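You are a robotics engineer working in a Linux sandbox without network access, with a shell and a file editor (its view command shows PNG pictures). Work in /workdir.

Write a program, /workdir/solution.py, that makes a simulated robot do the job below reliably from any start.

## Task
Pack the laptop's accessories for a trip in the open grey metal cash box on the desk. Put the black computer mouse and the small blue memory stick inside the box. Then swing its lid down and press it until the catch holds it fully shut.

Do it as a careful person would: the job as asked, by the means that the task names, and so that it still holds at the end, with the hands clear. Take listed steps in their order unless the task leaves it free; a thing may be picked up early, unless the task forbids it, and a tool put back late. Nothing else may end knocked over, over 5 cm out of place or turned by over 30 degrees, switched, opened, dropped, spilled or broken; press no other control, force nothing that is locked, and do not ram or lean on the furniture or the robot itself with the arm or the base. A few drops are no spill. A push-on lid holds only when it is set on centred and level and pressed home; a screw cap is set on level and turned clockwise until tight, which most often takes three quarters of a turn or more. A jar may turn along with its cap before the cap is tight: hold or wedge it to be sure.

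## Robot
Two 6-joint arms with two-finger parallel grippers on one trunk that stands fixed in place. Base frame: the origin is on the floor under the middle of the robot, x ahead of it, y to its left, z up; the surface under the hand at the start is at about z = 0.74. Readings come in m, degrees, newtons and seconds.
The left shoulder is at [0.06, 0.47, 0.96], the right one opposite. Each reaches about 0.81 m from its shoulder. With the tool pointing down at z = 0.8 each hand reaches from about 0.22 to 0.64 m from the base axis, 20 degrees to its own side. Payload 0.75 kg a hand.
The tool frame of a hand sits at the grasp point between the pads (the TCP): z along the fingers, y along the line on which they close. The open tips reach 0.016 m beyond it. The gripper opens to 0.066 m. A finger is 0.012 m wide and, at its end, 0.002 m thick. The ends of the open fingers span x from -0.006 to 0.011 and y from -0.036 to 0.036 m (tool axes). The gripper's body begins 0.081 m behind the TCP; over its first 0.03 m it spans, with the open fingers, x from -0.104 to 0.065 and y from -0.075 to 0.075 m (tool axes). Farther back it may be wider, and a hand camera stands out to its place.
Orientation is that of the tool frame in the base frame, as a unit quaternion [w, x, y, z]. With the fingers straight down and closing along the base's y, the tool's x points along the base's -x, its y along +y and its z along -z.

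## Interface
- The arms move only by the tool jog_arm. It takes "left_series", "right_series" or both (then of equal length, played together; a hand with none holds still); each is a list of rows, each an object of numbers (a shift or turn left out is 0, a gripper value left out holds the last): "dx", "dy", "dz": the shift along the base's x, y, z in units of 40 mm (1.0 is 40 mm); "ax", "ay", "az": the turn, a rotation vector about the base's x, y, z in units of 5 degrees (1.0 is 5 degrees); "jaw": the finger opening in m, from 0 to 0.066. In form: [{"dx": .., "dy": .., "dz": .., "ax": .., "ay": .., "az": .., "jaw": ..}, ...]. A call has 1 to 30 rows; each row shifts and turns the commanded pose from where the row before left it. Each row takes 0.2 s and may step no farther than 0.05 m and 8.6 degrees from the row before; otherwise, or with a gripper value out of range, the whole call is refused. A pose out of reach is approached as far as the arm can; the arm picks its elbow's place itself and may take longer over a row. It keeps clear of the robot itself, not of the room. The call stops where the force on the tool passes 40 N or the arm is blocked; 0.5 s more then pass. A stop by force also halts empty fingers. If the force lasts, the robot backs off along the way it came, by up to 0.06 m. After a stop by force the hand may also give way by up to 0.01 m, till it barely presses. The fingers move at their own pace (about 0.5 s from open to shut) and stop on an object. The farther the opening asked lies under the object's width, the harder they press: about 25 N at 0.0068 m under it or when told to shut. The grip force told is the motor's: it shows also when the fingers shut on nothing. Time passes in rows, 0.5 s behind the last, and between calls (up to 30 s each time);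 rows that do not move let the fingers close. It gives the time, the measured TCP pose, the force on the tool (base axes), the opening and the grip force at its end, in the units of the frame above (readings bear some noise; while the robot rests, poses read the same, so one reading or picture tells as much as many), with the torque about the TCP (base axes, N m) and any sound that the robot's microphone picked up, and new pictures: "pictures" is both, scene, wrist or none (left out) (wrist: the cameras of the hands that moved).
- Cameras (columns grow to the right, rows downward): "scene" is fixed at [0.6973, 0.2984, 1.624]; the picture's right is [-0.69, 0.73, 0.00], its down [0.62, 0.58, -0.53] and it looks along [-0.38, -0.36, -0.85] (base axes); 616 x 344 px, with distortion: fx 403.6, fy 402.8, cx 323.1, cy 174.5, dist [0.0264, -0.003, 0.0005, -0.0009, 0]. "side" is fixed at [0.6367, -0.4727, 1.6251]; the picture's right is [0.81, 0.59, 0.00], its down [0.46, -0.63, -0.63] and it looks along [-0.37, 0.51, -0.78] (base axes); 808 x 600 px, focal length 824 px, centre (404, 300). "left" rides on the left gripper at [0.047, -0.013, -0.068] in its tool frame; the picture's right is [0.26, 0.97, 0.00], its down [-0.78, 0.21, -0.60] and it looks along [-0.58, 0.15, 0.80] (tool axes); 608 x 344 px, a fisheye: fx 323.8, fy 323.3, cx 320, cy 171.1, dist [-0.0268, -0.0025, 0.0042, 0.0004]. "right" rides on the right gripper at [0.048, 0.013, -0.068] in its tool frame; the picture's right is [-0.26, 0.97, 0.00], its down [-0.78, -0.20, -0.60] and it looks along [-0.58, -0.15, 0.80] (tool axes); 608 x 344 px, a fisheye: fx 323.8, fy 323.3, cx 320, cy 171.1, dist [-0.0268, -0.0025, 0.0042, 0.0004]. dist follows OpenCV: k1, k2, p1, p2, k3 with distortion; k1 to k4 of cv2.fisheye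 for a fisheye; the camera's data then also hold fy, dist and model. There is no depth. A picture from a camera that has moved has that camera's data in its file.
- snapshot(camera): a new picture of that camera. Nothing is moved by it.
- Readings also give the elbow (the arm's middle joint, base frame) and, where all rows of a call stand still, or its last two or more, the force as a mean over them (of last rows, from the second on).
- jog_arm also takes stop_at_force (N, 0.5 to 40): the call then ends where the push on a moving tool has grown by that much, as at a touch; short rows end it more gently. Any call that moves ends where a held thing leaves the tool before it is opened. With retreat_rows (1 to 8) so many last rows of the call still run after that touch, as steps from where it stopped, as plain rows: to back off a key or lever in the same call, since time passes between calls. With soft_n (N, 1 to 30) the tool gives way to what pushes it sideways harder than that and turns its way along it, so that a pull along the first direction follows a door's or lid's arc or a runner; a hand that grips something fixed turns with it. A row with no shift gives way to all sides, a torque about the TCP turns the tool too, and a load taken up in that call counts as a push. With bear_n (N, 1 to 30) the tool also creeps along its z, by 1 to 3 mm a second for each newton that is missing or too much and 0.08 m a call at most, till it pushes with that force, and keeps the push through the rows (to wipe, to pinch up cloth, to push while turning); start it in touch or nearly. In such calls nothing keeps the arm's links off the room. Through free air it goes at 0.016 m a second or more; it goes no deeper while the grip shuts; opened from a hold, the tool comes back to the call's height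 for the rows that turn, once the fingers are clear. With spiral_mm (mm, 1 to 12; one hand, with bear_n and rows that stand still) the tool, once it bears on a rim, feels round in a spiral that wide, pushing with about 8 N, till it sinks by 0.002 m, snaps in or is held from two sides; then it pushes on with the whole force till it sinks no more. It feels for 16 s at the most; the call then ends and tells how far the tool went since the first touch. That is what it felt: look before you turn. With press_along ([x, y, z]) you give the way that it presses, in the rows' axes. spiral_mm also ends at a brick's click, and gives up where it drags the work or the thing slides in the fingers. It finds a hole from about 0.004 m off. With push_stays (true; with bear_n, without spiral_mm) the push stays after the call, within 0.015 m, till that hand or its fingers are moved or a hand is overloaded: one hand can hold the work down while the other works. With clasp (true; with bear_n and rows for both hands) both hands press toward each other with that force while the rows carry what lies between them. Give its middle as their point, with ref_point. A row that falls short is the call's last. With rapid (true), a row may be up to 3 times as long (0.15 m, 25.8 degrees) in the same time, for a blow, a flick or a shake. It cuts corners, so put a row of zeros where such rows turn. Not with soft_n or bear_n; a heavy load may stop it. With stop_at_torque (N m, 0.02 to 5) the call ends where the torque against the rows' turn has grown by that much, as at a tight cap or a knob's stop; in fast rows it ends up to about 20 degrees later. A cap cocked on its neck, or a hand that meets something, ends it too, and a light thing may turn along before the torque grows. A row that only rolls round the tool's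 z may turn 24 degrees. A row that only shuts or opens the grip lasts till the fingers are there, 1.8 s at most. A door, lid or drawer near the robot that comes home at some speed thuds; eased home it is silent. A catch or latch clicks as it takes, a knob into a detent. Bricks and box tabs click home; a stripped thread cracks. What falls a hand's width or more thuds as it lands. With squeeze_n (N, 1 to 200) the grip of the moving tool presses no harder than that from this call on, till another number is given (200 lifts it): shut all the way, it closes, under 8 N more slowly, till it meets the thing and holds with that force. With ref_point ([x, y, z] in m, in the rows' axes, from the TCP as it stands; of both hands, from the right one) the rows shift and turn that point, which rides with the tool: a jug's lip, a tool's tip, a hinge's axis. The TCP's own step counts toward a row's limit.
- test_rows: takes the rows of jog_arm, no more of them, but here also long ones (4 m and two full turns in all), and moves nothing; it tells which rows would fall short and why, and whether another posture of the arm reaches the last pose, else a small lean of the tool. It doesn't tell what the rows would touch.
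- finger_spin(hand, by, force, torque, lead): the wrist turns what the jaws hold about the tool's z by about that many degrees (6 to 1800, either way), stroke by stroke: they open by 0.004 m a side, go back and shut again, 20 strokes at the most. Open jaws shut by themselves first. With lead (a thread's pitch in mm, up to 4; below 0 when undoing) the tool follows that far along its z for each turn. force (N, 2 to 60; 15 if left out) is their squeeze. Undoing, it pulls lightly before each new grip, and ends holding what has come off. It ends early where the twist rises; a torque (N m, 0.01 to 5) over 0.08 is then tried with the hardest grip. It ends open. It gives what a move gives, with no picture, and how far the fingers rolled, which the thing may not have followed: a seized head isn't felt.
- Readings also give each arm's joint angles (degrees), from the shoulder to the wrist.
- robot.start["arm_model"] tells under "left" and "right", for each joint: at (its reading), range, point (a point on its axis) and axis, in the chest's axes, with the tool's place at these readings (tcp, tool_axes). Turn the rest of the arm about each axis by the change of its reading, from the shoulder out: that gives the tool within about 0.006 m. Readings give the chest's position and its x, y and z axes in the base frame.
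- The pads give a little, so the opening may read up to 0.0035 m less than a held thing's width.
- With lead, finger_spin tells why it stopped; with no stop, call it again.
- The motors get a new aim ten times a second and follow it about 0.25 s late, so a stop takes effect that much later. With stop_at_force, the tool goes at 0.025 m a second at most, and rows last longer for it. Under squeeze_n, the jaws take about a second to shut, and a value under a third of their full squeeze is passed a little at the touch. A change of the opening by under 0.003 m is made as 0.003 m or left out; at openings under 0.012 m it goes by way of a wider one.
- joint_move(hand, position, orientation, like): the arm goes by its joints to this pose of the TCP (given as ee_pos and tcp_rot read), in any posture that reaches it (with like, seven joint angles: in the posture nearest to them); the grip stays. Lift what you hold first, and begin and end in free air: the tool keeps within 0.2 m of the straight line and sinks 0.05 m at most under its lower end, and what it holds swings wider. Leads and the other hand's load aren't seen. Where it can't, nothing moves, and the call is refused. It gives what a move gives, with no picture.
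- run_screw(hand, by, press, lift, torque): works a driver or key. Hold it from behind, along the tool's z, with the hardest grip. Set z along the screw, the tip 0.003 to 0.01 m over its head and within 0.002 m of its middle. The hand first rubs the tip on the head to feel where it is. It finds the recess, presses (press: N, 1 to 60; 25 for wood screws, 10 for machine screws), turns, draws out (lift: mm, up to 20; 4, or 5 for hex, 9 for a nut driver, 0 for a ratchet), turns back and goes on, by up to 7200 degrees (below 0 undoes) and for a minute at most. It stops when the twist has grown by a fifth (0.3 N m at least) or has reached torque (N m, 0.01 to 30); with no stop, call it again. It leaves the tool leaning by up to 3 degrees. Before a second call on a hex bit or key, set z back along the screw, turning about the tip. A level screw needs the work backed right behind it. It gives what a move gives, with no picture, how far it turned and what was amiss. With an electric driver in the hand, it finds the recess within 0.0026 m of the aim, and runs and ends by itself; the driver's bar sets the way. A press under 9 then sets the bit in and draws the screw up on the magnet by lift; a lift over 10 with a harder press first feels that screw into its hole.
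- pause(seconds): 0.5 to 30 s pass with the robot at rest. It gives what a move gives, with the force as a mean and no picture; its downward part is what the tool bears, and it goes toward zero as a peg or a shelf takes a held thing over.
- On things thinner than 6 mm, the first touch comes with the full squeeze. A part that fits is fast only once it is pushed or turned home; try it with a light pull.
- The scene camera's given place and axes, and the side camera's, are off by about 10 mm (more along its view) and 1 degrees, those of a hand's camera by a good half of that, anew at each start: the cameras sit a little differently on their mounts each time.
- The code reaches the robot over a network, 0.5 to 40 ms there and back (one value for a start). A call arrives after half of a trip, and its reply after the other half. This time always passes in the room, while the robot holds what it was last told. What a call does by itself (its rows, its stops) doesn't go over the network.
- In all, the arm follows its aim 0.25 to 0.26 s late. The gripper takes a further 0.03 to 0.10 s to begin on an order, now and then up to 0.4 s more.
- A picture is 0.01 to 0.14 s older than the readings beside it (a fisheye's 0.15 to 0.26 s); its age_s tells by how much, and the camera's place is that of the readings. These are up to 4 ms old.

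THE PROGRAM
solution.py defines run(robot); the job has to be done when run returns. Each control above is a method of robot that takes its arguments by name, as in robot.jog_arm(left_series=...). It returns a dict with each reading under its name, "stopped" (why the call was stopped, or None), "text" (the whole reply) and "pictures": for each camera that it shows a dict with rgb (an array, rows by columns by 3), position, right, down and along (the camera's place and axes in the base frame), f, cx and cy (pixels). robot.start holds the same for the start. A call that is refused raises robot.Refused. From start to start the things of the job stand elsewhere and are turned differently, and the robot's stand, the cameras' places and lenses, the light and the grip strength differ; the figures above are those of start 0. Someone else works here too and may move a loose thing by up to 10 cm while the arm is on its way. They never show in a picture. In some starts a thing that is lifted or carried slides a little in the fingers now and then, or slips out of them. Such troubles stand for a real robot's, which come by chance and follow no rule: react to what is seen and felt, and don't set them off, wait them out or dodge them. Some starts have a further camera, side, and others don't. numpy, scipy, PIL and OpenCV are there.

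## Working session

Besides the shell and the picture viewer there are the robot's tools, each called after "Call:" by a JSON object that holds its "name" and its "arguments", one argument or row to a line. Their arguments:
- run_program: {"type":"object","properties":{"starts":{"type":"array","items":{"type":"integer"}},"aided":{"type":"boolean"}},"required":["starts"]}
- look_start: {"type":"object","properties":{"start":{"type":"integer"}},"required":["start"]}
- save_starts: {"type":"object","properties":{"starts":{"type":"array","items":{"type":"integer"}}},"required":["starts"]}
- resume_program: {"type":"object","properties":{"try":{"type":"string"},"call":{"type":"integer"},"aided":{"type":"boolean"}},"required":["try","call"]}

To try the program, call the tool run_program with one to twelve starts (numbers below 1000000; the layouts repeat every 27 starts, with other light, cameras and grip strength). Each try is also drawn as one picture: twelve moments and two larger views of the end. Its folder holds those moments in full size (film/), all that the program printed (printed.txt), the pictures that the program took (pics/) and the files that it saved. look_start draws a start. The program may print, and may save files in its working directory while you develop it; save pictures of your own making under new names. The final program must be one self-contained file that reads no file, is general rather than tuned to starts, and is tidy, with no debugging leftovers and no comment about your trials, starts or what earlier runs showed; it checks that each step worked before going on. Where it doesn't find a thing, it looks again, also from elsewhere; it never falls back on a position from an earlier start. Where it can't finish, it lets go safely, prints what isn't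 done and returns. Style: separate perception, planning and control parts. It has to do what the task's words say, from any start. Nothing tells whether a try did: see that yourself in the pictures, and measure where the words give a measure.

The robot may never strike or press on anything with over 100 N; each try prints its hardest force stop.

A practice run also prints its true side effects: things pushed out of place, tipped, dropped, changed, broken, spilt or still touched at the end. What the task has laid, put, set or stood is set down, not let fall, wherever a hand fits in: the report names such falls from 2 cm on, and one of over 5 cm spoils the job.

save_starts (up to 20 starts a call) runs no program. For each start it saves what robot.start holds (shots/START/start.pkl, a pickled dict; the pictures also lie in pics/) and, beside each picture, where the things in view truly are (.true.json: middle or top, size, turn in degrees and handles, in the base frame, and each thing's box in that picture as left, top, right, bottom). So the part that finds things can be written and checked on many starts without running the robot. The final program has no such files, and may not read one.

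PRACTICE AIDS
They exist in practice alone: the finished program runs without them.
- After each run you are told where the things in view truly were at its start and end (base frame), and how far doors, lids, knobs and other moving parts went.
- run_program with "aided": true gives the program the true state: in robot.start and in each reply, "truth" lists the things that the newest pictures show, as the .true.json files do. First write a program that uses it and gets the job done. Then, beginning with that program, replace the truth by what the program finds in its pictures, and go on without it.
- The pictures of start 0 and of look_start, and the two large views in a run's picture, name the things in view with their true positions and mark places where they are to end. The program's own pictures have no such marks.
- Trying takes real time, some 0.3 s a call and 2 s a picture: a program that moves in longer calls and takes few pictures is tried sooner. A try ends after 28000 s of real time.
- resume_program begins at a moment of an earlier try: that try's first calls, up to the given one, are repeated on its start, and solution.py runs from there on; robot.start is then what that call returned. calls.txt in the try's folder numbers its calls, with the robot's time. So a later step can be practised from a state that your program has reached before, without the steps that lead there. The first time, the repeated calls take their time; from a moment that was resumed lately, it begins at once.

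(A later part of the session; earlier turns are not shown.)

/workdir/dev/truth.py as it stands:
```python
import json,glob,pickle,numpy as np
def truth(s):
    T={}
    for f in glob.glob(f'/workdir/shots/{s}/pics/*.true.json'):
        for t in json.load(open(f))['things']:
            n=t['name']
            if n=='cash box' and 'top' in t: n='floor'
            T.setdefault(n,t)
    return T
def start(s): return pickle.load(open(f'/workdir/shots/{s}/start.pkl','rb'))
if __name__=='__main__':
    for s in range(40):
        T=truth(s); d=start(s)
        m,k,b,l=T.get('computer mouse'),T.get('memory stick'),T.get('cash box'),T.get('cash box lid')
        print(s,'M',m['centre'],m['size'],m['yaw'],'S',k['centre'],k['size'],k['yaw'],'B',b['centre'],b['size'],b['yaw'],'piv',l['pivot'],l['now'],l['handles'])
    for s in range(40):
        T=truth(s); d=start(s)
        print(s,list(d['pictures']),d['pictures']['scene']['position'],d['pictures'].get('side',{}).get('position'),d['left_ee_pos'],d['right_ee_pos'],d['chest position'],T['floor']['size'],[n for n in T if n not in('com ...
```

```bash
cd /workdir; cat > dev/list.py <<'E'
from truth import *
g=lambda t,k: t[k] if t else None
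for s in range(22,40):
    T=truth(s); d=start(s)
    m,k,b,l=T.get('computer mouse'),T.get('memory stick'),T.get('cash box'),T.get('cash box lid')
    print(s,'M',g(m,'centre'),g(m,'yaw'),'S',g(k,'centre'),g(k,'yaw'),'B',g(b,'centre'),g(b,'size'),g(b,'yaw'),'piv',g(l,'pivot'),g(l,'now'))
for s in range(40):
    T=truth(s); d=start(s)
    print(s,d['pictures']['scene']['position'],d['pictures'].get('side',{}).get('position'),d['left_ee_pos'],d['right_ee_pos'],d['chest position'][2],d['arm_model']['left']['point'][1],[n for n in T if n not in('computer mouse','memory stick','cash box','cash box lid','floor') and 'key' not in n])
E
cd dev; python3 list.py
cat > mont.py <<'E'
import sys,cv2,numpy as np
def mont(ims,cols,scale=1.0,labels=None):
    ims=[cv2.resize(i,None,fx=scale,fy=scale,interpolation=cv2.INTER_AREA if scale<1 else cv2.INTER_CUBIC) for i in ims]
    h=max(i.shape[0] for i in ims); w=max(i.shape[1] for i in ims)
    rows=(len(ims)+cols-1)//cols
    out=np.zeros((rows*h,cols*w,3),np.uint8)
    for k,i in enumerate(ims):
        r,c=divmod(k,cols); out[r*h:r*h+i.shape[0],c*w:c*w+i.shape[1]]=i
        if labels: cv2.putText(out,str(labels[k]),(c*w+4,r*h+16),0,0.55,(0,255,255),2)
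    return out
if __name__=='__main__':
    out,cols,scale=sys.argv[1],int(sys.argv[2]),float(sys.argv[3])
    fs=sys.argv[4:]
    cv2.imwrite(out,mont([cv2.imread(f) for f in fs],cols,scale,[f.replace('shots/','').replace('pics/','')[-22:] for f in fs]))
E
cd ..; python3 dev/mont.py /tmp/a.png 3 1 $(for s in $(seq 0 11); do echo shots/$s/pics/000_scene.png; done); python3 dev/mont.py /tmp/b.png 3 1 $(for s in $(seq 12 26); do echo shots/$s/pics/000_scene.png; done)
```

```text
22 M [0.559, 0.126, 0.757] 158.0 S [0.403, 0.128, 0.744] 113.0 B None None None piv [0.315, 0.013, 0.794] 105.0
23 M [0.485, 0.123, 0.757] 14.0 S [0.227, 0.084, 0.744] 3.0 B [0.503, -0.173, 0.766] [0.25, 0.168, 0.053] -177.0 piv [0.507, -0.259, 0.794] 105.0
24 M [0.428, 0.034, 0.757] -8.0 S [0.259, 0.083, 0.744] 60.0 B [0.422, -0.198, 0.766] [0.25, 0.168, 0.053] -73.0 piv [0.504, -0.173, 0.794] 105.0
25 M [0.504, 0.161, 0.757] -106.0 S [0.343, 0.201, 0.744] -38.0 B [0.416, -0.079, 0.766] [0.25, 0.168, 0.053] -91.0 piv [0.502, -0.081, 0.794] 105.0
26 M [0.563, 0.146, 0.757] 175.0 S [0.371, 0.161, 0.744] -144.0 B [0.37, -0.035, 0.766] [0.25, 0.168, 0.053] -168.0 piv [0.387, -0.119, 0.794] 105.0
27 M [0.542, 0.091, 0.757] 85.0 S [0.235, 0.067, 0.744] 132.0 B [0.389, -0.156, 0.766] [0.25, 0.168, 0.053] -18.0 piv [0.416, -0.074, 0.794] 105.0
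28 M [0.537, 0.156, 0.757] -107.0 S [0.352, 0.152, 0.744] 113.0 B [0.454, -0.048, 0.766] [0.25, 0.168, 0.053] -159.0 piv [0.485, -0.128, 0.794] 105.0
29 M [0.591, 0.126, 0.757] -157.0 S [0.312, 0.218, 0.744] -105.0 B [0.479, -0.075, 0.766] [0.25, 0.168, 0.053] 165.0 piv [0.457, -0.158, 0.794] 105.0
30 M [0.397, 0.119, 0.757] -83.0 S [0.227, 0.134, 0.744] -31.0 B [0.345, -0.083, 0.766] [0.25, 0.168, 0.053] -175.0 piv [0.352, -0.169, 0.794] 105.0
31 M [0.509, 0.007, 0.757] -139.0 S [0.326, 0.091, 0.744] -83.0 B [0.362, -0.158, 0.766] [0.25, 0.168, 0.053] 178.0 piv [0.359, -0.244, 0.794] 105.0
32 M [0.525, 0.114, 0.757] -78.0 S [0.248, 0.178, 0.744] 128.0 B [0.361, -0.122, 0.766] [0.25, 0.168, 0.053] -55.0 piv [0.431, -0.073, 0.794] 105.0
33 M [0.528, 0.09, 0.757] 177.0 S [0.283, 0.113, 0.744] -93.0 B [0.375, -0.127, 0.766] [0.25, 0.168, 0.053] 122.0 piv [0.302, -0.173, 0.794] 105.0
34 M [0.57, 0.154, 0.757] 130.0 S [0.312, 0.138, 0.744] 13.0 B [0.429, -0.119, 0.766] [0.25, 0.168, 0.053] -179.0 piv [0.431, -0.205, 0.794] 105.0
35 M [0.534, 0.136, 0.757] -5.0 S [0.272, 0.21, 0.744] -130.0 B [0.42, -0.107, 0.766] [0.25, 0.168, 0.053] 77.0 piv [0.336, -0.088, 0.794] 105.0
36 M [0.583, 0.208, 0.757] -123.0 S [0.303, 0.252, 0.744] 174.0 B [0.487, -0.022, 0.766] [0.25, 0.168, 0.053] -170.0 piv [0.502, -0.107, 0.794] 105.0
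37 M [0.426, 0.046, 0.757] 153.0 S [0.321, 0.054, 0.744] -39.0 B [0.371, -0.166, 0.766] [0.25, 0.168, 0.053] -40.0 piv [0.426, -0.1, 0.794] 105.0
38 M [0.475, 0.077, 0.757] -172.0 S [0.238, 0.19, 0.744] 77.0 B [0.34, -0.124, 0.766] [0.25, 0.168, 0.053] -118.0 piv [0.416, -0.164, 0.794] 105.0
39 M [0.389, 0.095, 0.757] -82.0 S [0.237, 0.085, 0.744] 110.0 B [0.399, -0.132, 0.766] [0.25, 0.168, 0.053] 155.0 piv [0.362, -0.21, 0.794] 105.0
0 [0.6973 0.2984 1.624 ] [ 0.6367 -0.4727  1.6251] [0.2889, 0.0279, 1.0849] [0.3053, -0.1796, 1.0667] 0.9599 [0.06, 0.47, 0.0] []
1 [0.7061 0.3237 1.6278] [0.4328 1.1012 2.0886] [0.3192, 0.1539, 1.0654] [0.3156, -0.1611, 1.0665] 0.96 [0.06, 0.47, 0.0] []
2 [0.7908 0.3137 1.6143] [0.5004 0.7758 1.8653] [0.2627, 0.1238, 1.1132] [0.3188, -0.1548, 1.066] 0.9599 [0.06, 0.47, 0.0] []
3 [0.585  0.4346 1.5074] [ 0.2898 -0.6014  1.5073] [0.2826, 0.0642, 1.0652] [0.2637, -0.1213, 1.1095] 0.96 [0.06, 0.47, 0.0] ['laptop power button']
4 [ 0.4254 -0.8188  1.8194] [0.6412 0.341  1.5585] [0.284, 0.0572, 1.0647] [0.3161, -0.2747, 1.1487] 0.96 [0.06, 0.47, 0.0] ['laptop power button']
5 [ 0.6662 -0.4812  1.5666] [0.7346 0.3592 1.566 ] [0.2745, 0.0947, 1.0654] [0.3091, -0.1725, 1.1097] 0.9602 [0.06, 0.47, 0.0] ['laptop power button']
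6 [-0.1243 -0.3767  1.6184] [0.7586 0.2902 1.5721] [0.2743, 0.0946, 1.097] [0.368, -0.2616, 1.0672] 0.96 [0.06, 0.47, 0.0] []
7 [ 0.2042 -0.686   1.4928] [0.7313 0.5389 1.4936] [0.2761, 0.0897, 1.0658] [0.2958, -0.1955, 1.1355] 0.96 [0.06, 0.47, 0.0] []
8 [0.6765 0.3574 1.6204] [ 0.4912 -0.4813  1.62  ] [0.2818, 0.0697, 1.0652] [0.2996, -0.1891, 1.0913] 0.96 [0.06, 0.47, 0.0] ['laptop power button']
9 [0.3074 1.3777 1.8706] [0.3242 0.7545 1.4537] [0.3048, 0.1802, 1.0664] [0.2772, -0.0857, 1.1031] 0.96 [0.06, 0.47, 0.0] []
10 [0.6226 0.3323 1.535 ] [0.1338 1.1577 1.8373] [0.2857, 0.0512, 1.0653] [0.3533, -0.2243, 1.0663] 0.96 [0.06, 0.47, 0.0] ['laptop power button']
11 [0.6993 0.4572 1.4447] [0.6263 0.9781 2.104 ] [0.2861, 0.0501, 1.0652] [0.3123, -0.1679, 1.0663] 0.9601 [0.06, 0.47, 0.0] ['laptop power button']
12 [ 0.7068 -0.411   1.5302] [0.6709 0.4576 1.4308] [0.2848, 0.0559, 1.0653] [0.3004, -0.1874, 1.111] 0.9601 [0.06, 0.47, 0.0] ['laptop power button']
13 [0.741  0.2141 1.596 ] [ 0.6429 -0.7061  1.7714] [0.2629, 0.1226, 1.107] [0.2694, -0.1075, 1.0662] 0.9601 [0.06, 0.47, 0.0] []
14 [0.4286 0.4745 1.5932] [ 0.2125 -1.0803  1.5454] [0.2766, 0.0882, 1.0657] [0.3471, -0.2344, 1.0663] 0.96 [0.06, 0.47, 0.0] []
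15 [ 0.467  -0.5193  1.6038] [0.6065 0.2782 1.604 ] [0.288, 0.0384, 1.0649] [0.2958, -0.1948, 1.1038] 0.9601 [0.06, 0.47, 0.0] ['laptop power button']
16 [0.6442 0.5592 1.4278] [ 0.5247 -0.9507  1.6232] [0.2599, 0.1298, 1.1062] [0.309, -0.174, 1.1241] 0.96 [0.06, 0.47, 0.0] []
17 [0.6471 0.4319 1.5283] [ 0.3862 -0.8864  1.7654] [0.2837, 0.0606, 1.0645] [0.2822, -0.214, 1.1206] 0.96 [0.06, 0.47, 0.0] ['laptop power button']
18 [0.2837 0.8256 1.6961] [-0.233  -0.4485  1.4738] [0.2846, 0.0571, 1.0659] [0.2857, -0.2095, 1.1384] 0.9599 [0.06, 0.47, 0.0] ['laptop power button']
19 [0.6455 0.4152 1.5329] [0.2003 0.8971 1.6569] [0.269, 0.1096, 1.0661] [0.3209, -0.1498, 1.0659] 0.9601 [0.06, 0.47, 0.0] []
20 [0.3631 0.5305 1.5565] [0.4184 1.0021 2.1386] [0.275, 0.0923, 1.0664] [0.3578, -0.2169, 1.0667] 0.96 [0.06, 0.47, 0.0] ['laptop power button']
21 [ 0.7369 -0.1732  1.5817] [0.5952 0.4661 1.4195] [0.2904, 0.0071, 1.0642] [0.2853, -0.2103, 1.1478] 0.96 [0.06, 0.47, 0.0] ['laptop power button']
22 [0.3054 0.9001 1.6976] [ 0.6453 -0.4661  1.4897] [0.3335, 0.7107, 1.0516] [0.3099, -0.1719, 1.0668] 0.9598 [0.06, 0.47, 0.0] ['document envelope', 'stuffed envelope', 'magazine', 'agenda', 'report', 'time book', 'diary']
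23 [0.6462 0.3222 1.622 ] [0.2352 0.8642 2.2481] [0.2873, 0.0423, 1.0653] [0.3277, -0.2604, 1.0874] 0.9601 [0.06, 0.47, 0.0] ['laptop power button']
24 [ 0.6182 -0.4424  1.6094] [-0.0865 -0.4418  1.5876] [0.2899, 0.0184, 1.0647] [0.3073, -0.2844, 1.1366] 0.96 [0.06, 0.47, 0.0] []
25 [0.4316 0.6705 1.9211] [ 0.1416 -0.9852  1.5303] [0.2771, 0.0859, 1.0662] [0.3234, -0.1451, 1.0655] 0.9599 [0.06, 0.47, 0.0] []
26 [0.2414 0.609  1.4982] [0.1312 1.1724 1.9808] [0.2594, 0.1301, 1.1138] [0.3226, -0.146, 1.0658] 0.9602 [0.06, 0.47, 0.0] []
27 [ 0.5852 -0.7061  1.4305] [0.2516 0.6055 1.5042] [0.2885, 0.0286, 1.0644] [0.3511, -0.2273, 1.0665] 0.9599 [0.06, 0.47, 0.0] ['laptop power button']
28 [0.7928 0.3588 1.5519] [0.1373 0.7979 1.8029] [0.269, 0.1092, 1.1126] [0.2753, -0.0913, 1.0661] 0.9601 [0.06, 0.47, 0.0] []
29 [0.5246 0.7345 1.8948] [ 0.4617 -0.6375  1.4675] [0.316, 0.1598, 1.0663] [0.3182, -0.1556, 1.0661] 0.96 [0.06, 0.47, 0.0] ['laptop space bar']
30 [ 0.6923 -0.0864  1.607 ] [-0.08    0.3755  1.5862] [0.2749, 0.092, 1.0664] [0.3191, -0.1543, 1.0654] 0.96 [0.06, 0.47, 0.0] ['laptop power button']
31 [0.659  0.7504 1.6761] [ 0.6713 -0.8904  1.6758] [0.288, 0.0304, 1.0647] [0.2931, -0.1989, 1.1198] 0.9598 [0.06, 0.47, 0.0] ['laptop power button']
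32 [ 0.5965 -0.9399  1.6692] [0.3569 1.2606 1.9026] [0.2845, 0.0578, 1.0649] [0.2968, -0.1926, 1.1305] 0.96 [0.06, 0.47, 0.0] ['laptop power button']
33 [ 0.7839 -0.5373  1.4501] [0.7156 0.3686 1.5523] [0.2821, 0.0684, 1.0655] [0.2883, -0.2059, 1.1076] 0.9599 [0.06, 0.47, 0.0] []
34 [0.7214 0.5045 1.5355] [ 0.2003 -0.6498  1.5353] [0.2721, 0.1007, 1.1132] [0.2652, -0.1186, 1.1104] 0.96 [0.06, 0.47, 0.0] []
35 [0.7327 0.2334 1.642 ] [ 0.5371 -0.4285  1.642 ] [0.2708, 0.1041, 1.0662] [0.3232, -0.1446, 1.0658] 0.9599 [0.06, 0.47, 0.0] ['laptop power button']
36 [0.8197 0.5351 1.4929] [0.3258 1.0289 1.6724] [0.2967, 0.1943, 1.1166] [0.2755, -0.0907, 1.0939] 0.9601 [0.06, 0.47, 0.0] []
37 [0.4902 0.4789 1.4614] [-0.1572 -0.5919  1.8902] [0.2868, 0.0442, 1.0652] [0.3024, -0.289, 1.0968] 0.9602 [0.06, 0.47, 0.0] ['laptop power button']
38 [0.5387 0.3659 1.6184] [0.5364 1.1867 1.9033] [0.2736, 0.0974, 1.1117] [0.3819, -0.2715, 1.0669] 0.96 [0.06, 0.47, 0.0] []
39 [0.7053 0.2065 1.5847] [ 0.3479 -0.6809  1.4567] [0.2863, 0.0477, 1.0653] [0.2967, -0.1931, 1.0895] 0.9599 [0.06, 0.47, 0.0] ['laptop power button']
```

View /tmp/a.png

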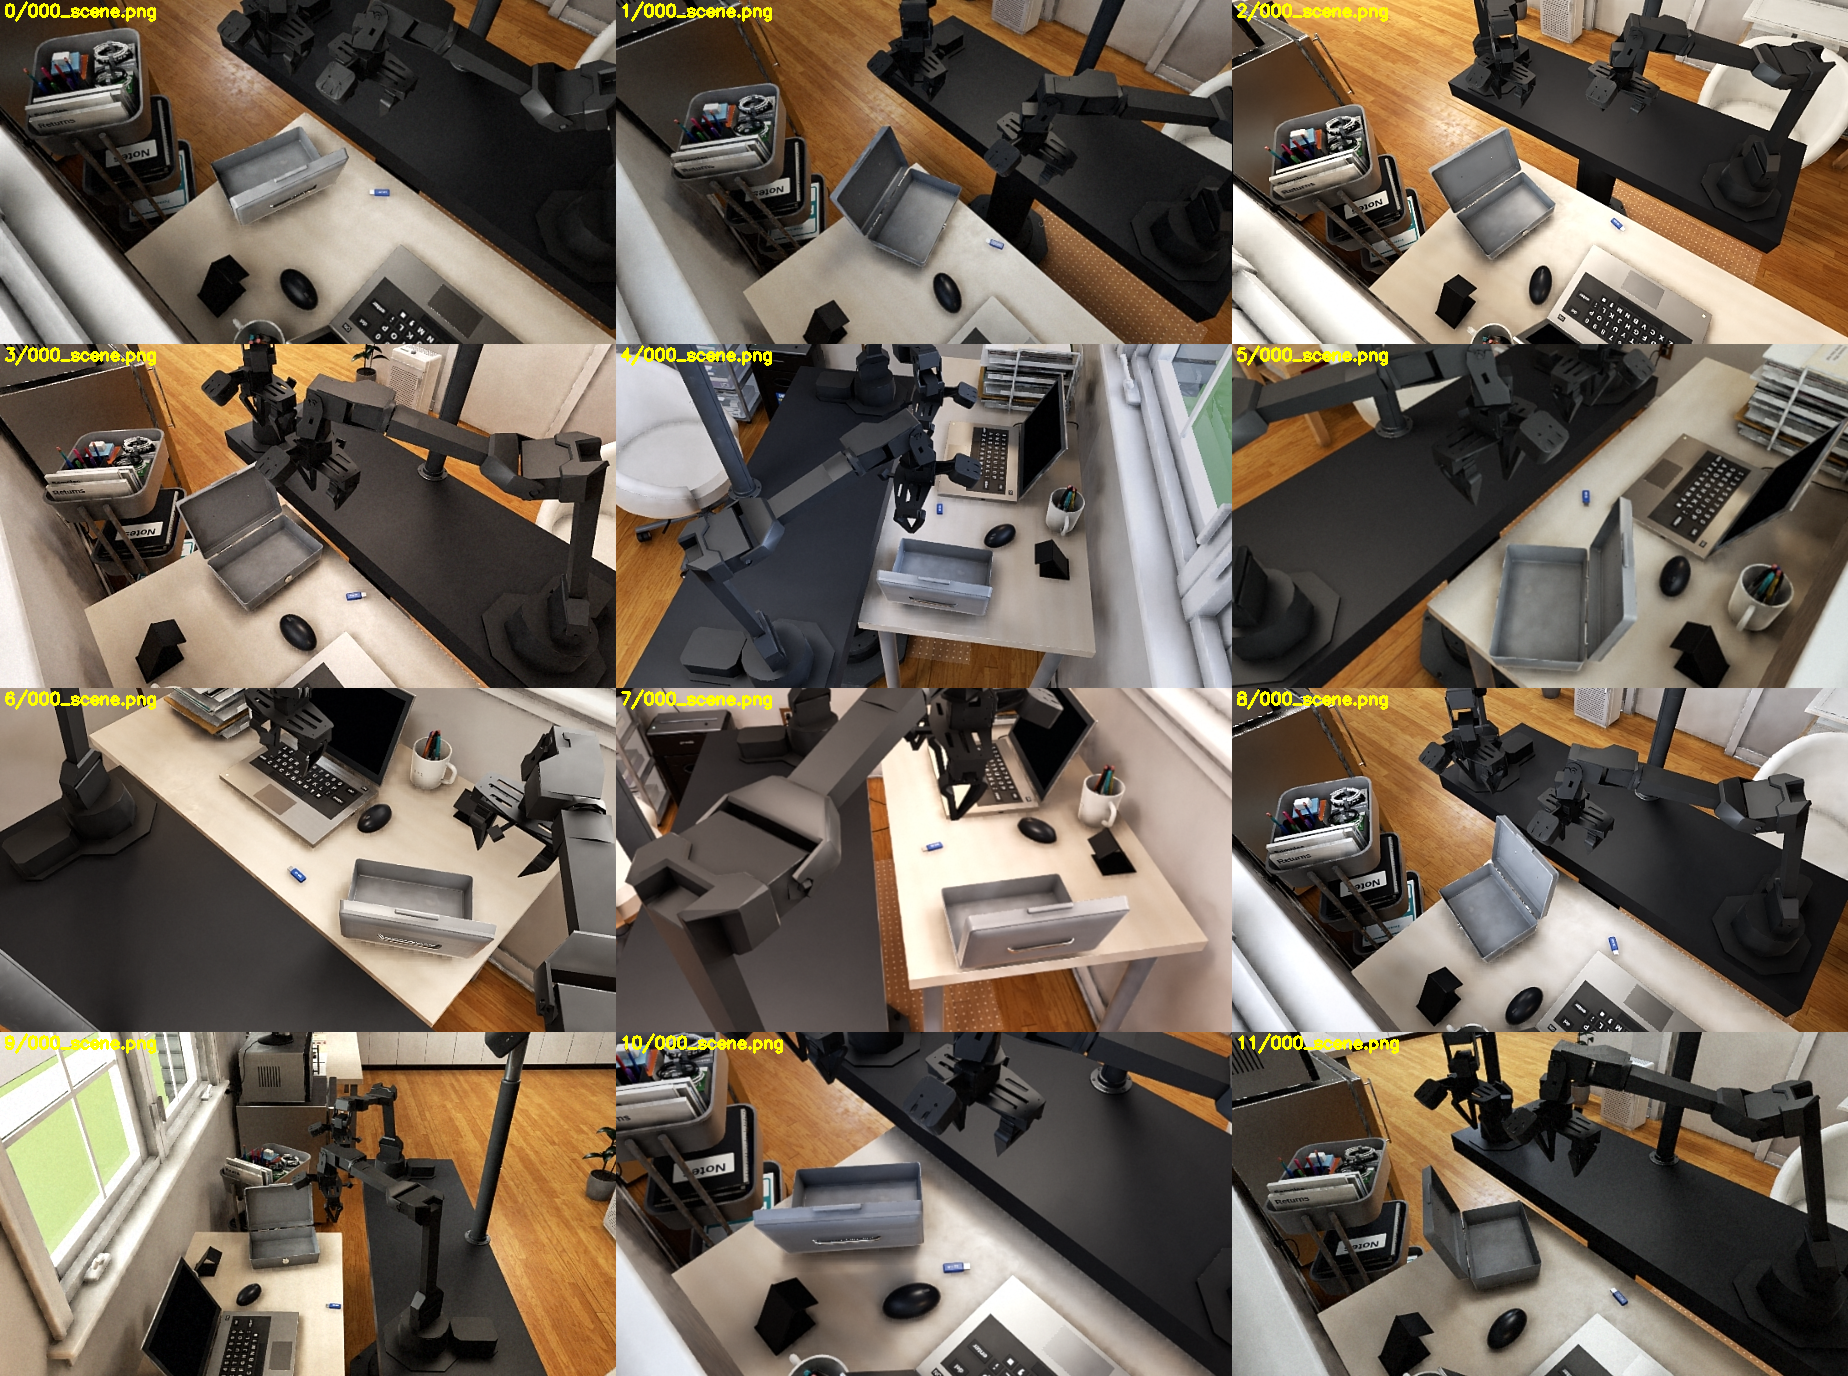

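View /tmp/b.png

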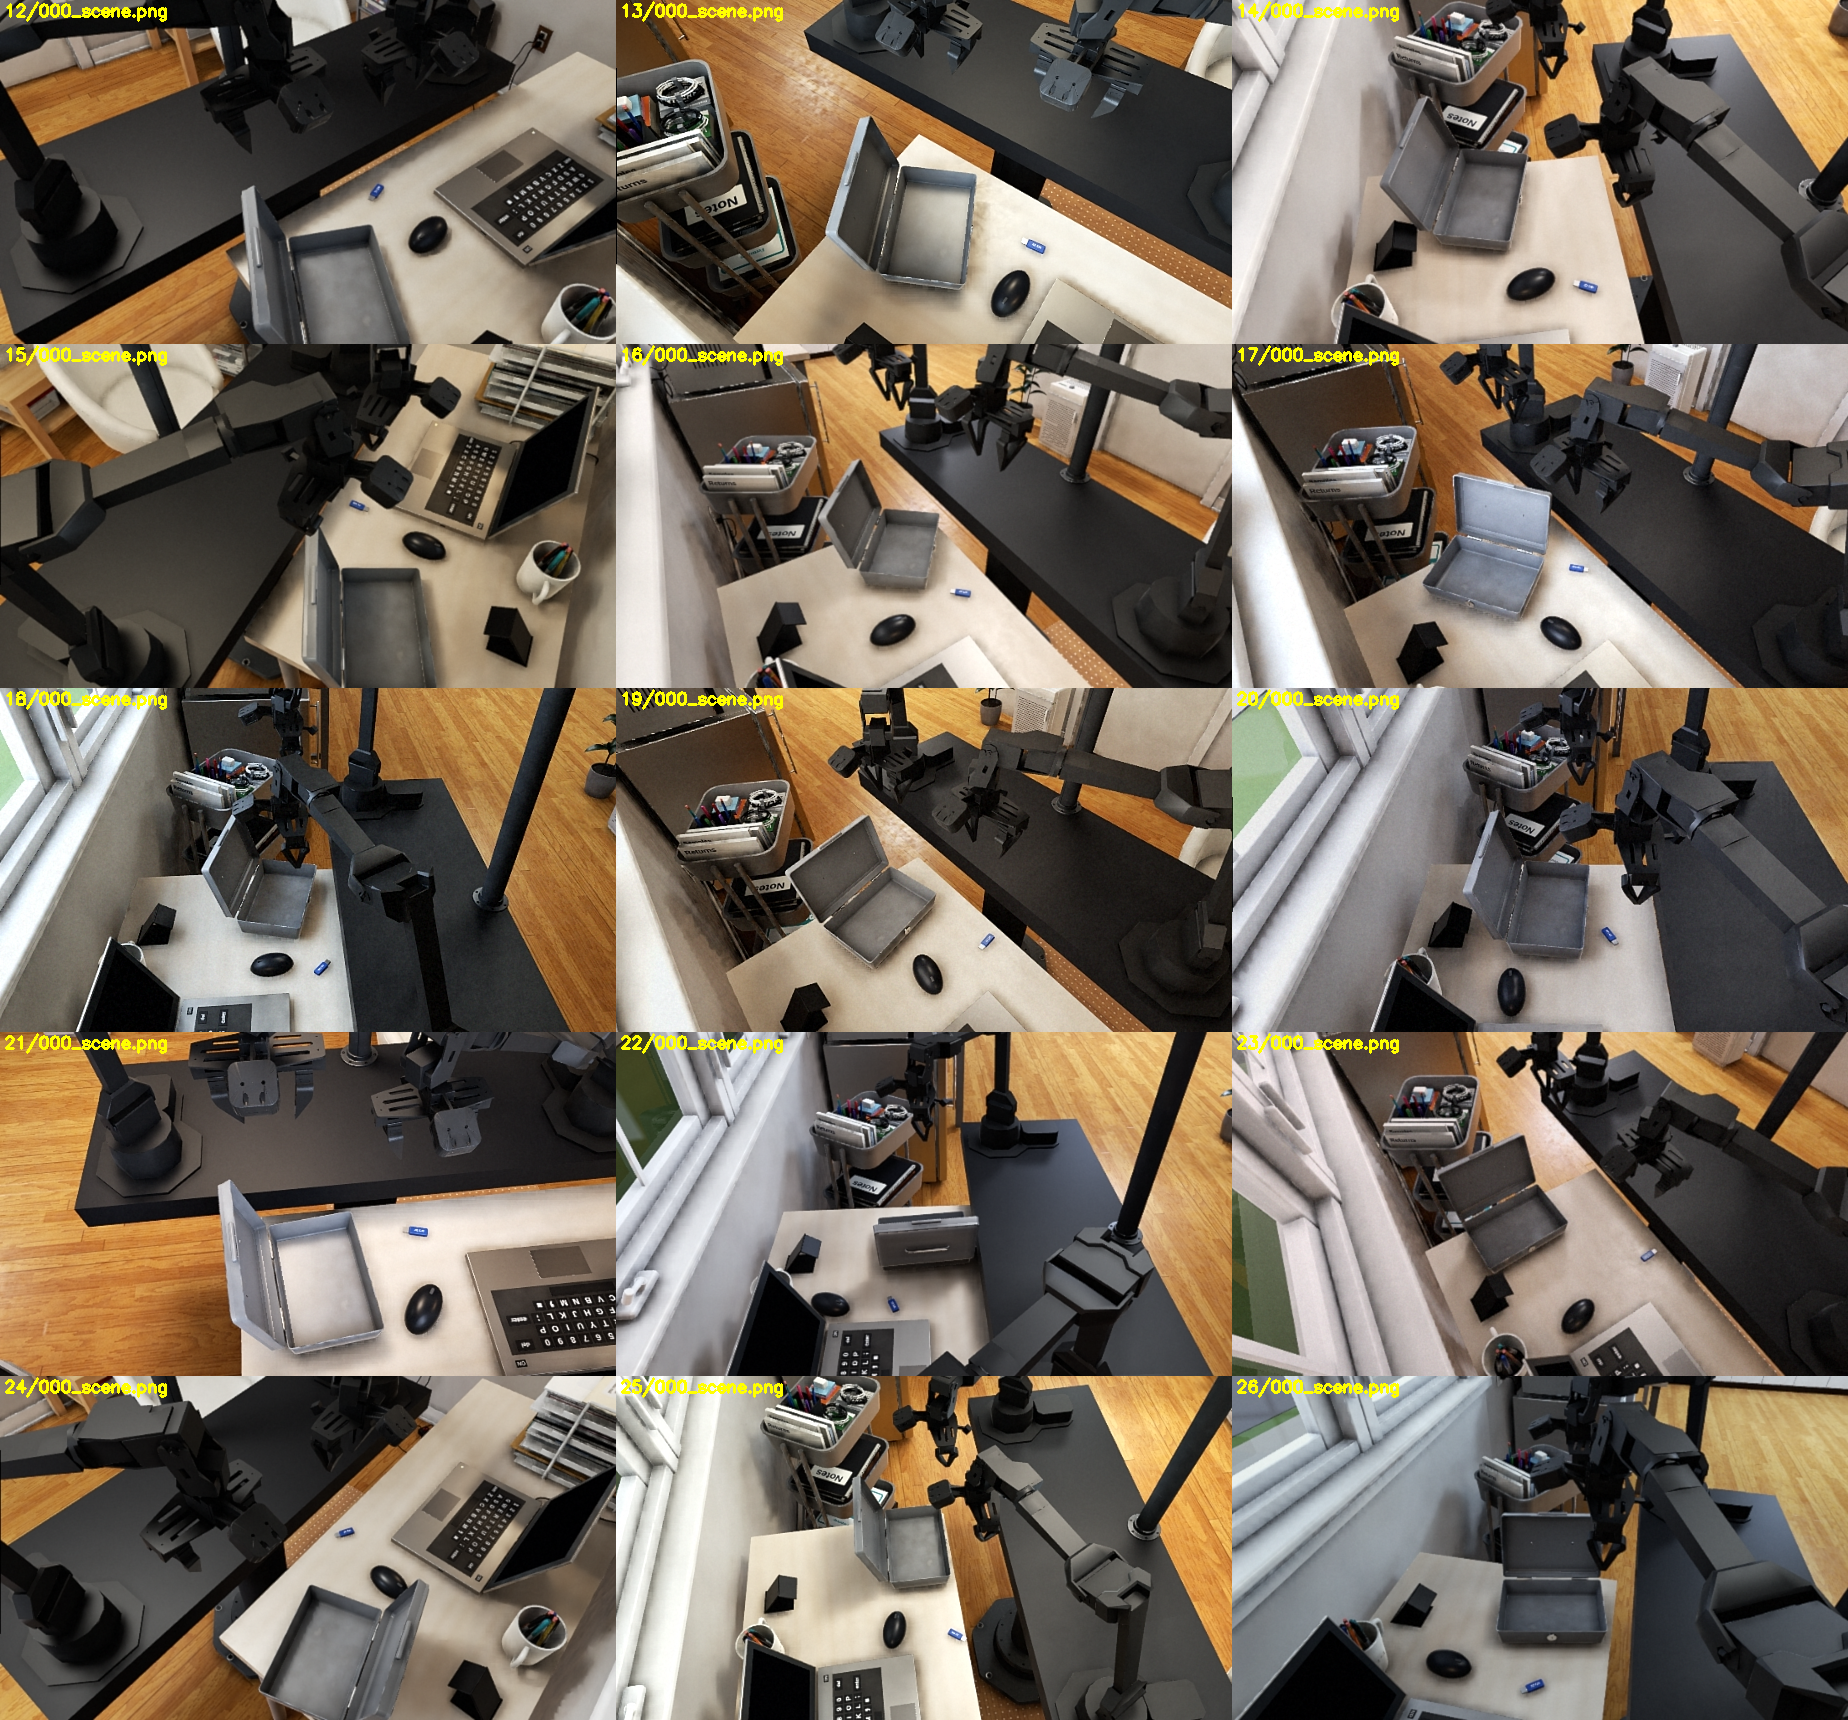

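```bash
cd /workdir; python3 dev/mont.py /tmp/a.png 3 0.8 $(for s in 1 2 4 6 7 8 12 15 24; do echo shots/$s/pics/000_side.png; done); python3 dev/mont.py /tmp/b.png 3 1 $(for s in 1 2 3 4 5 6 ; do echo shots/$s/pics/000_left.png shots/$s/pics/000_right.png; done)
```

```text
(no output)
```

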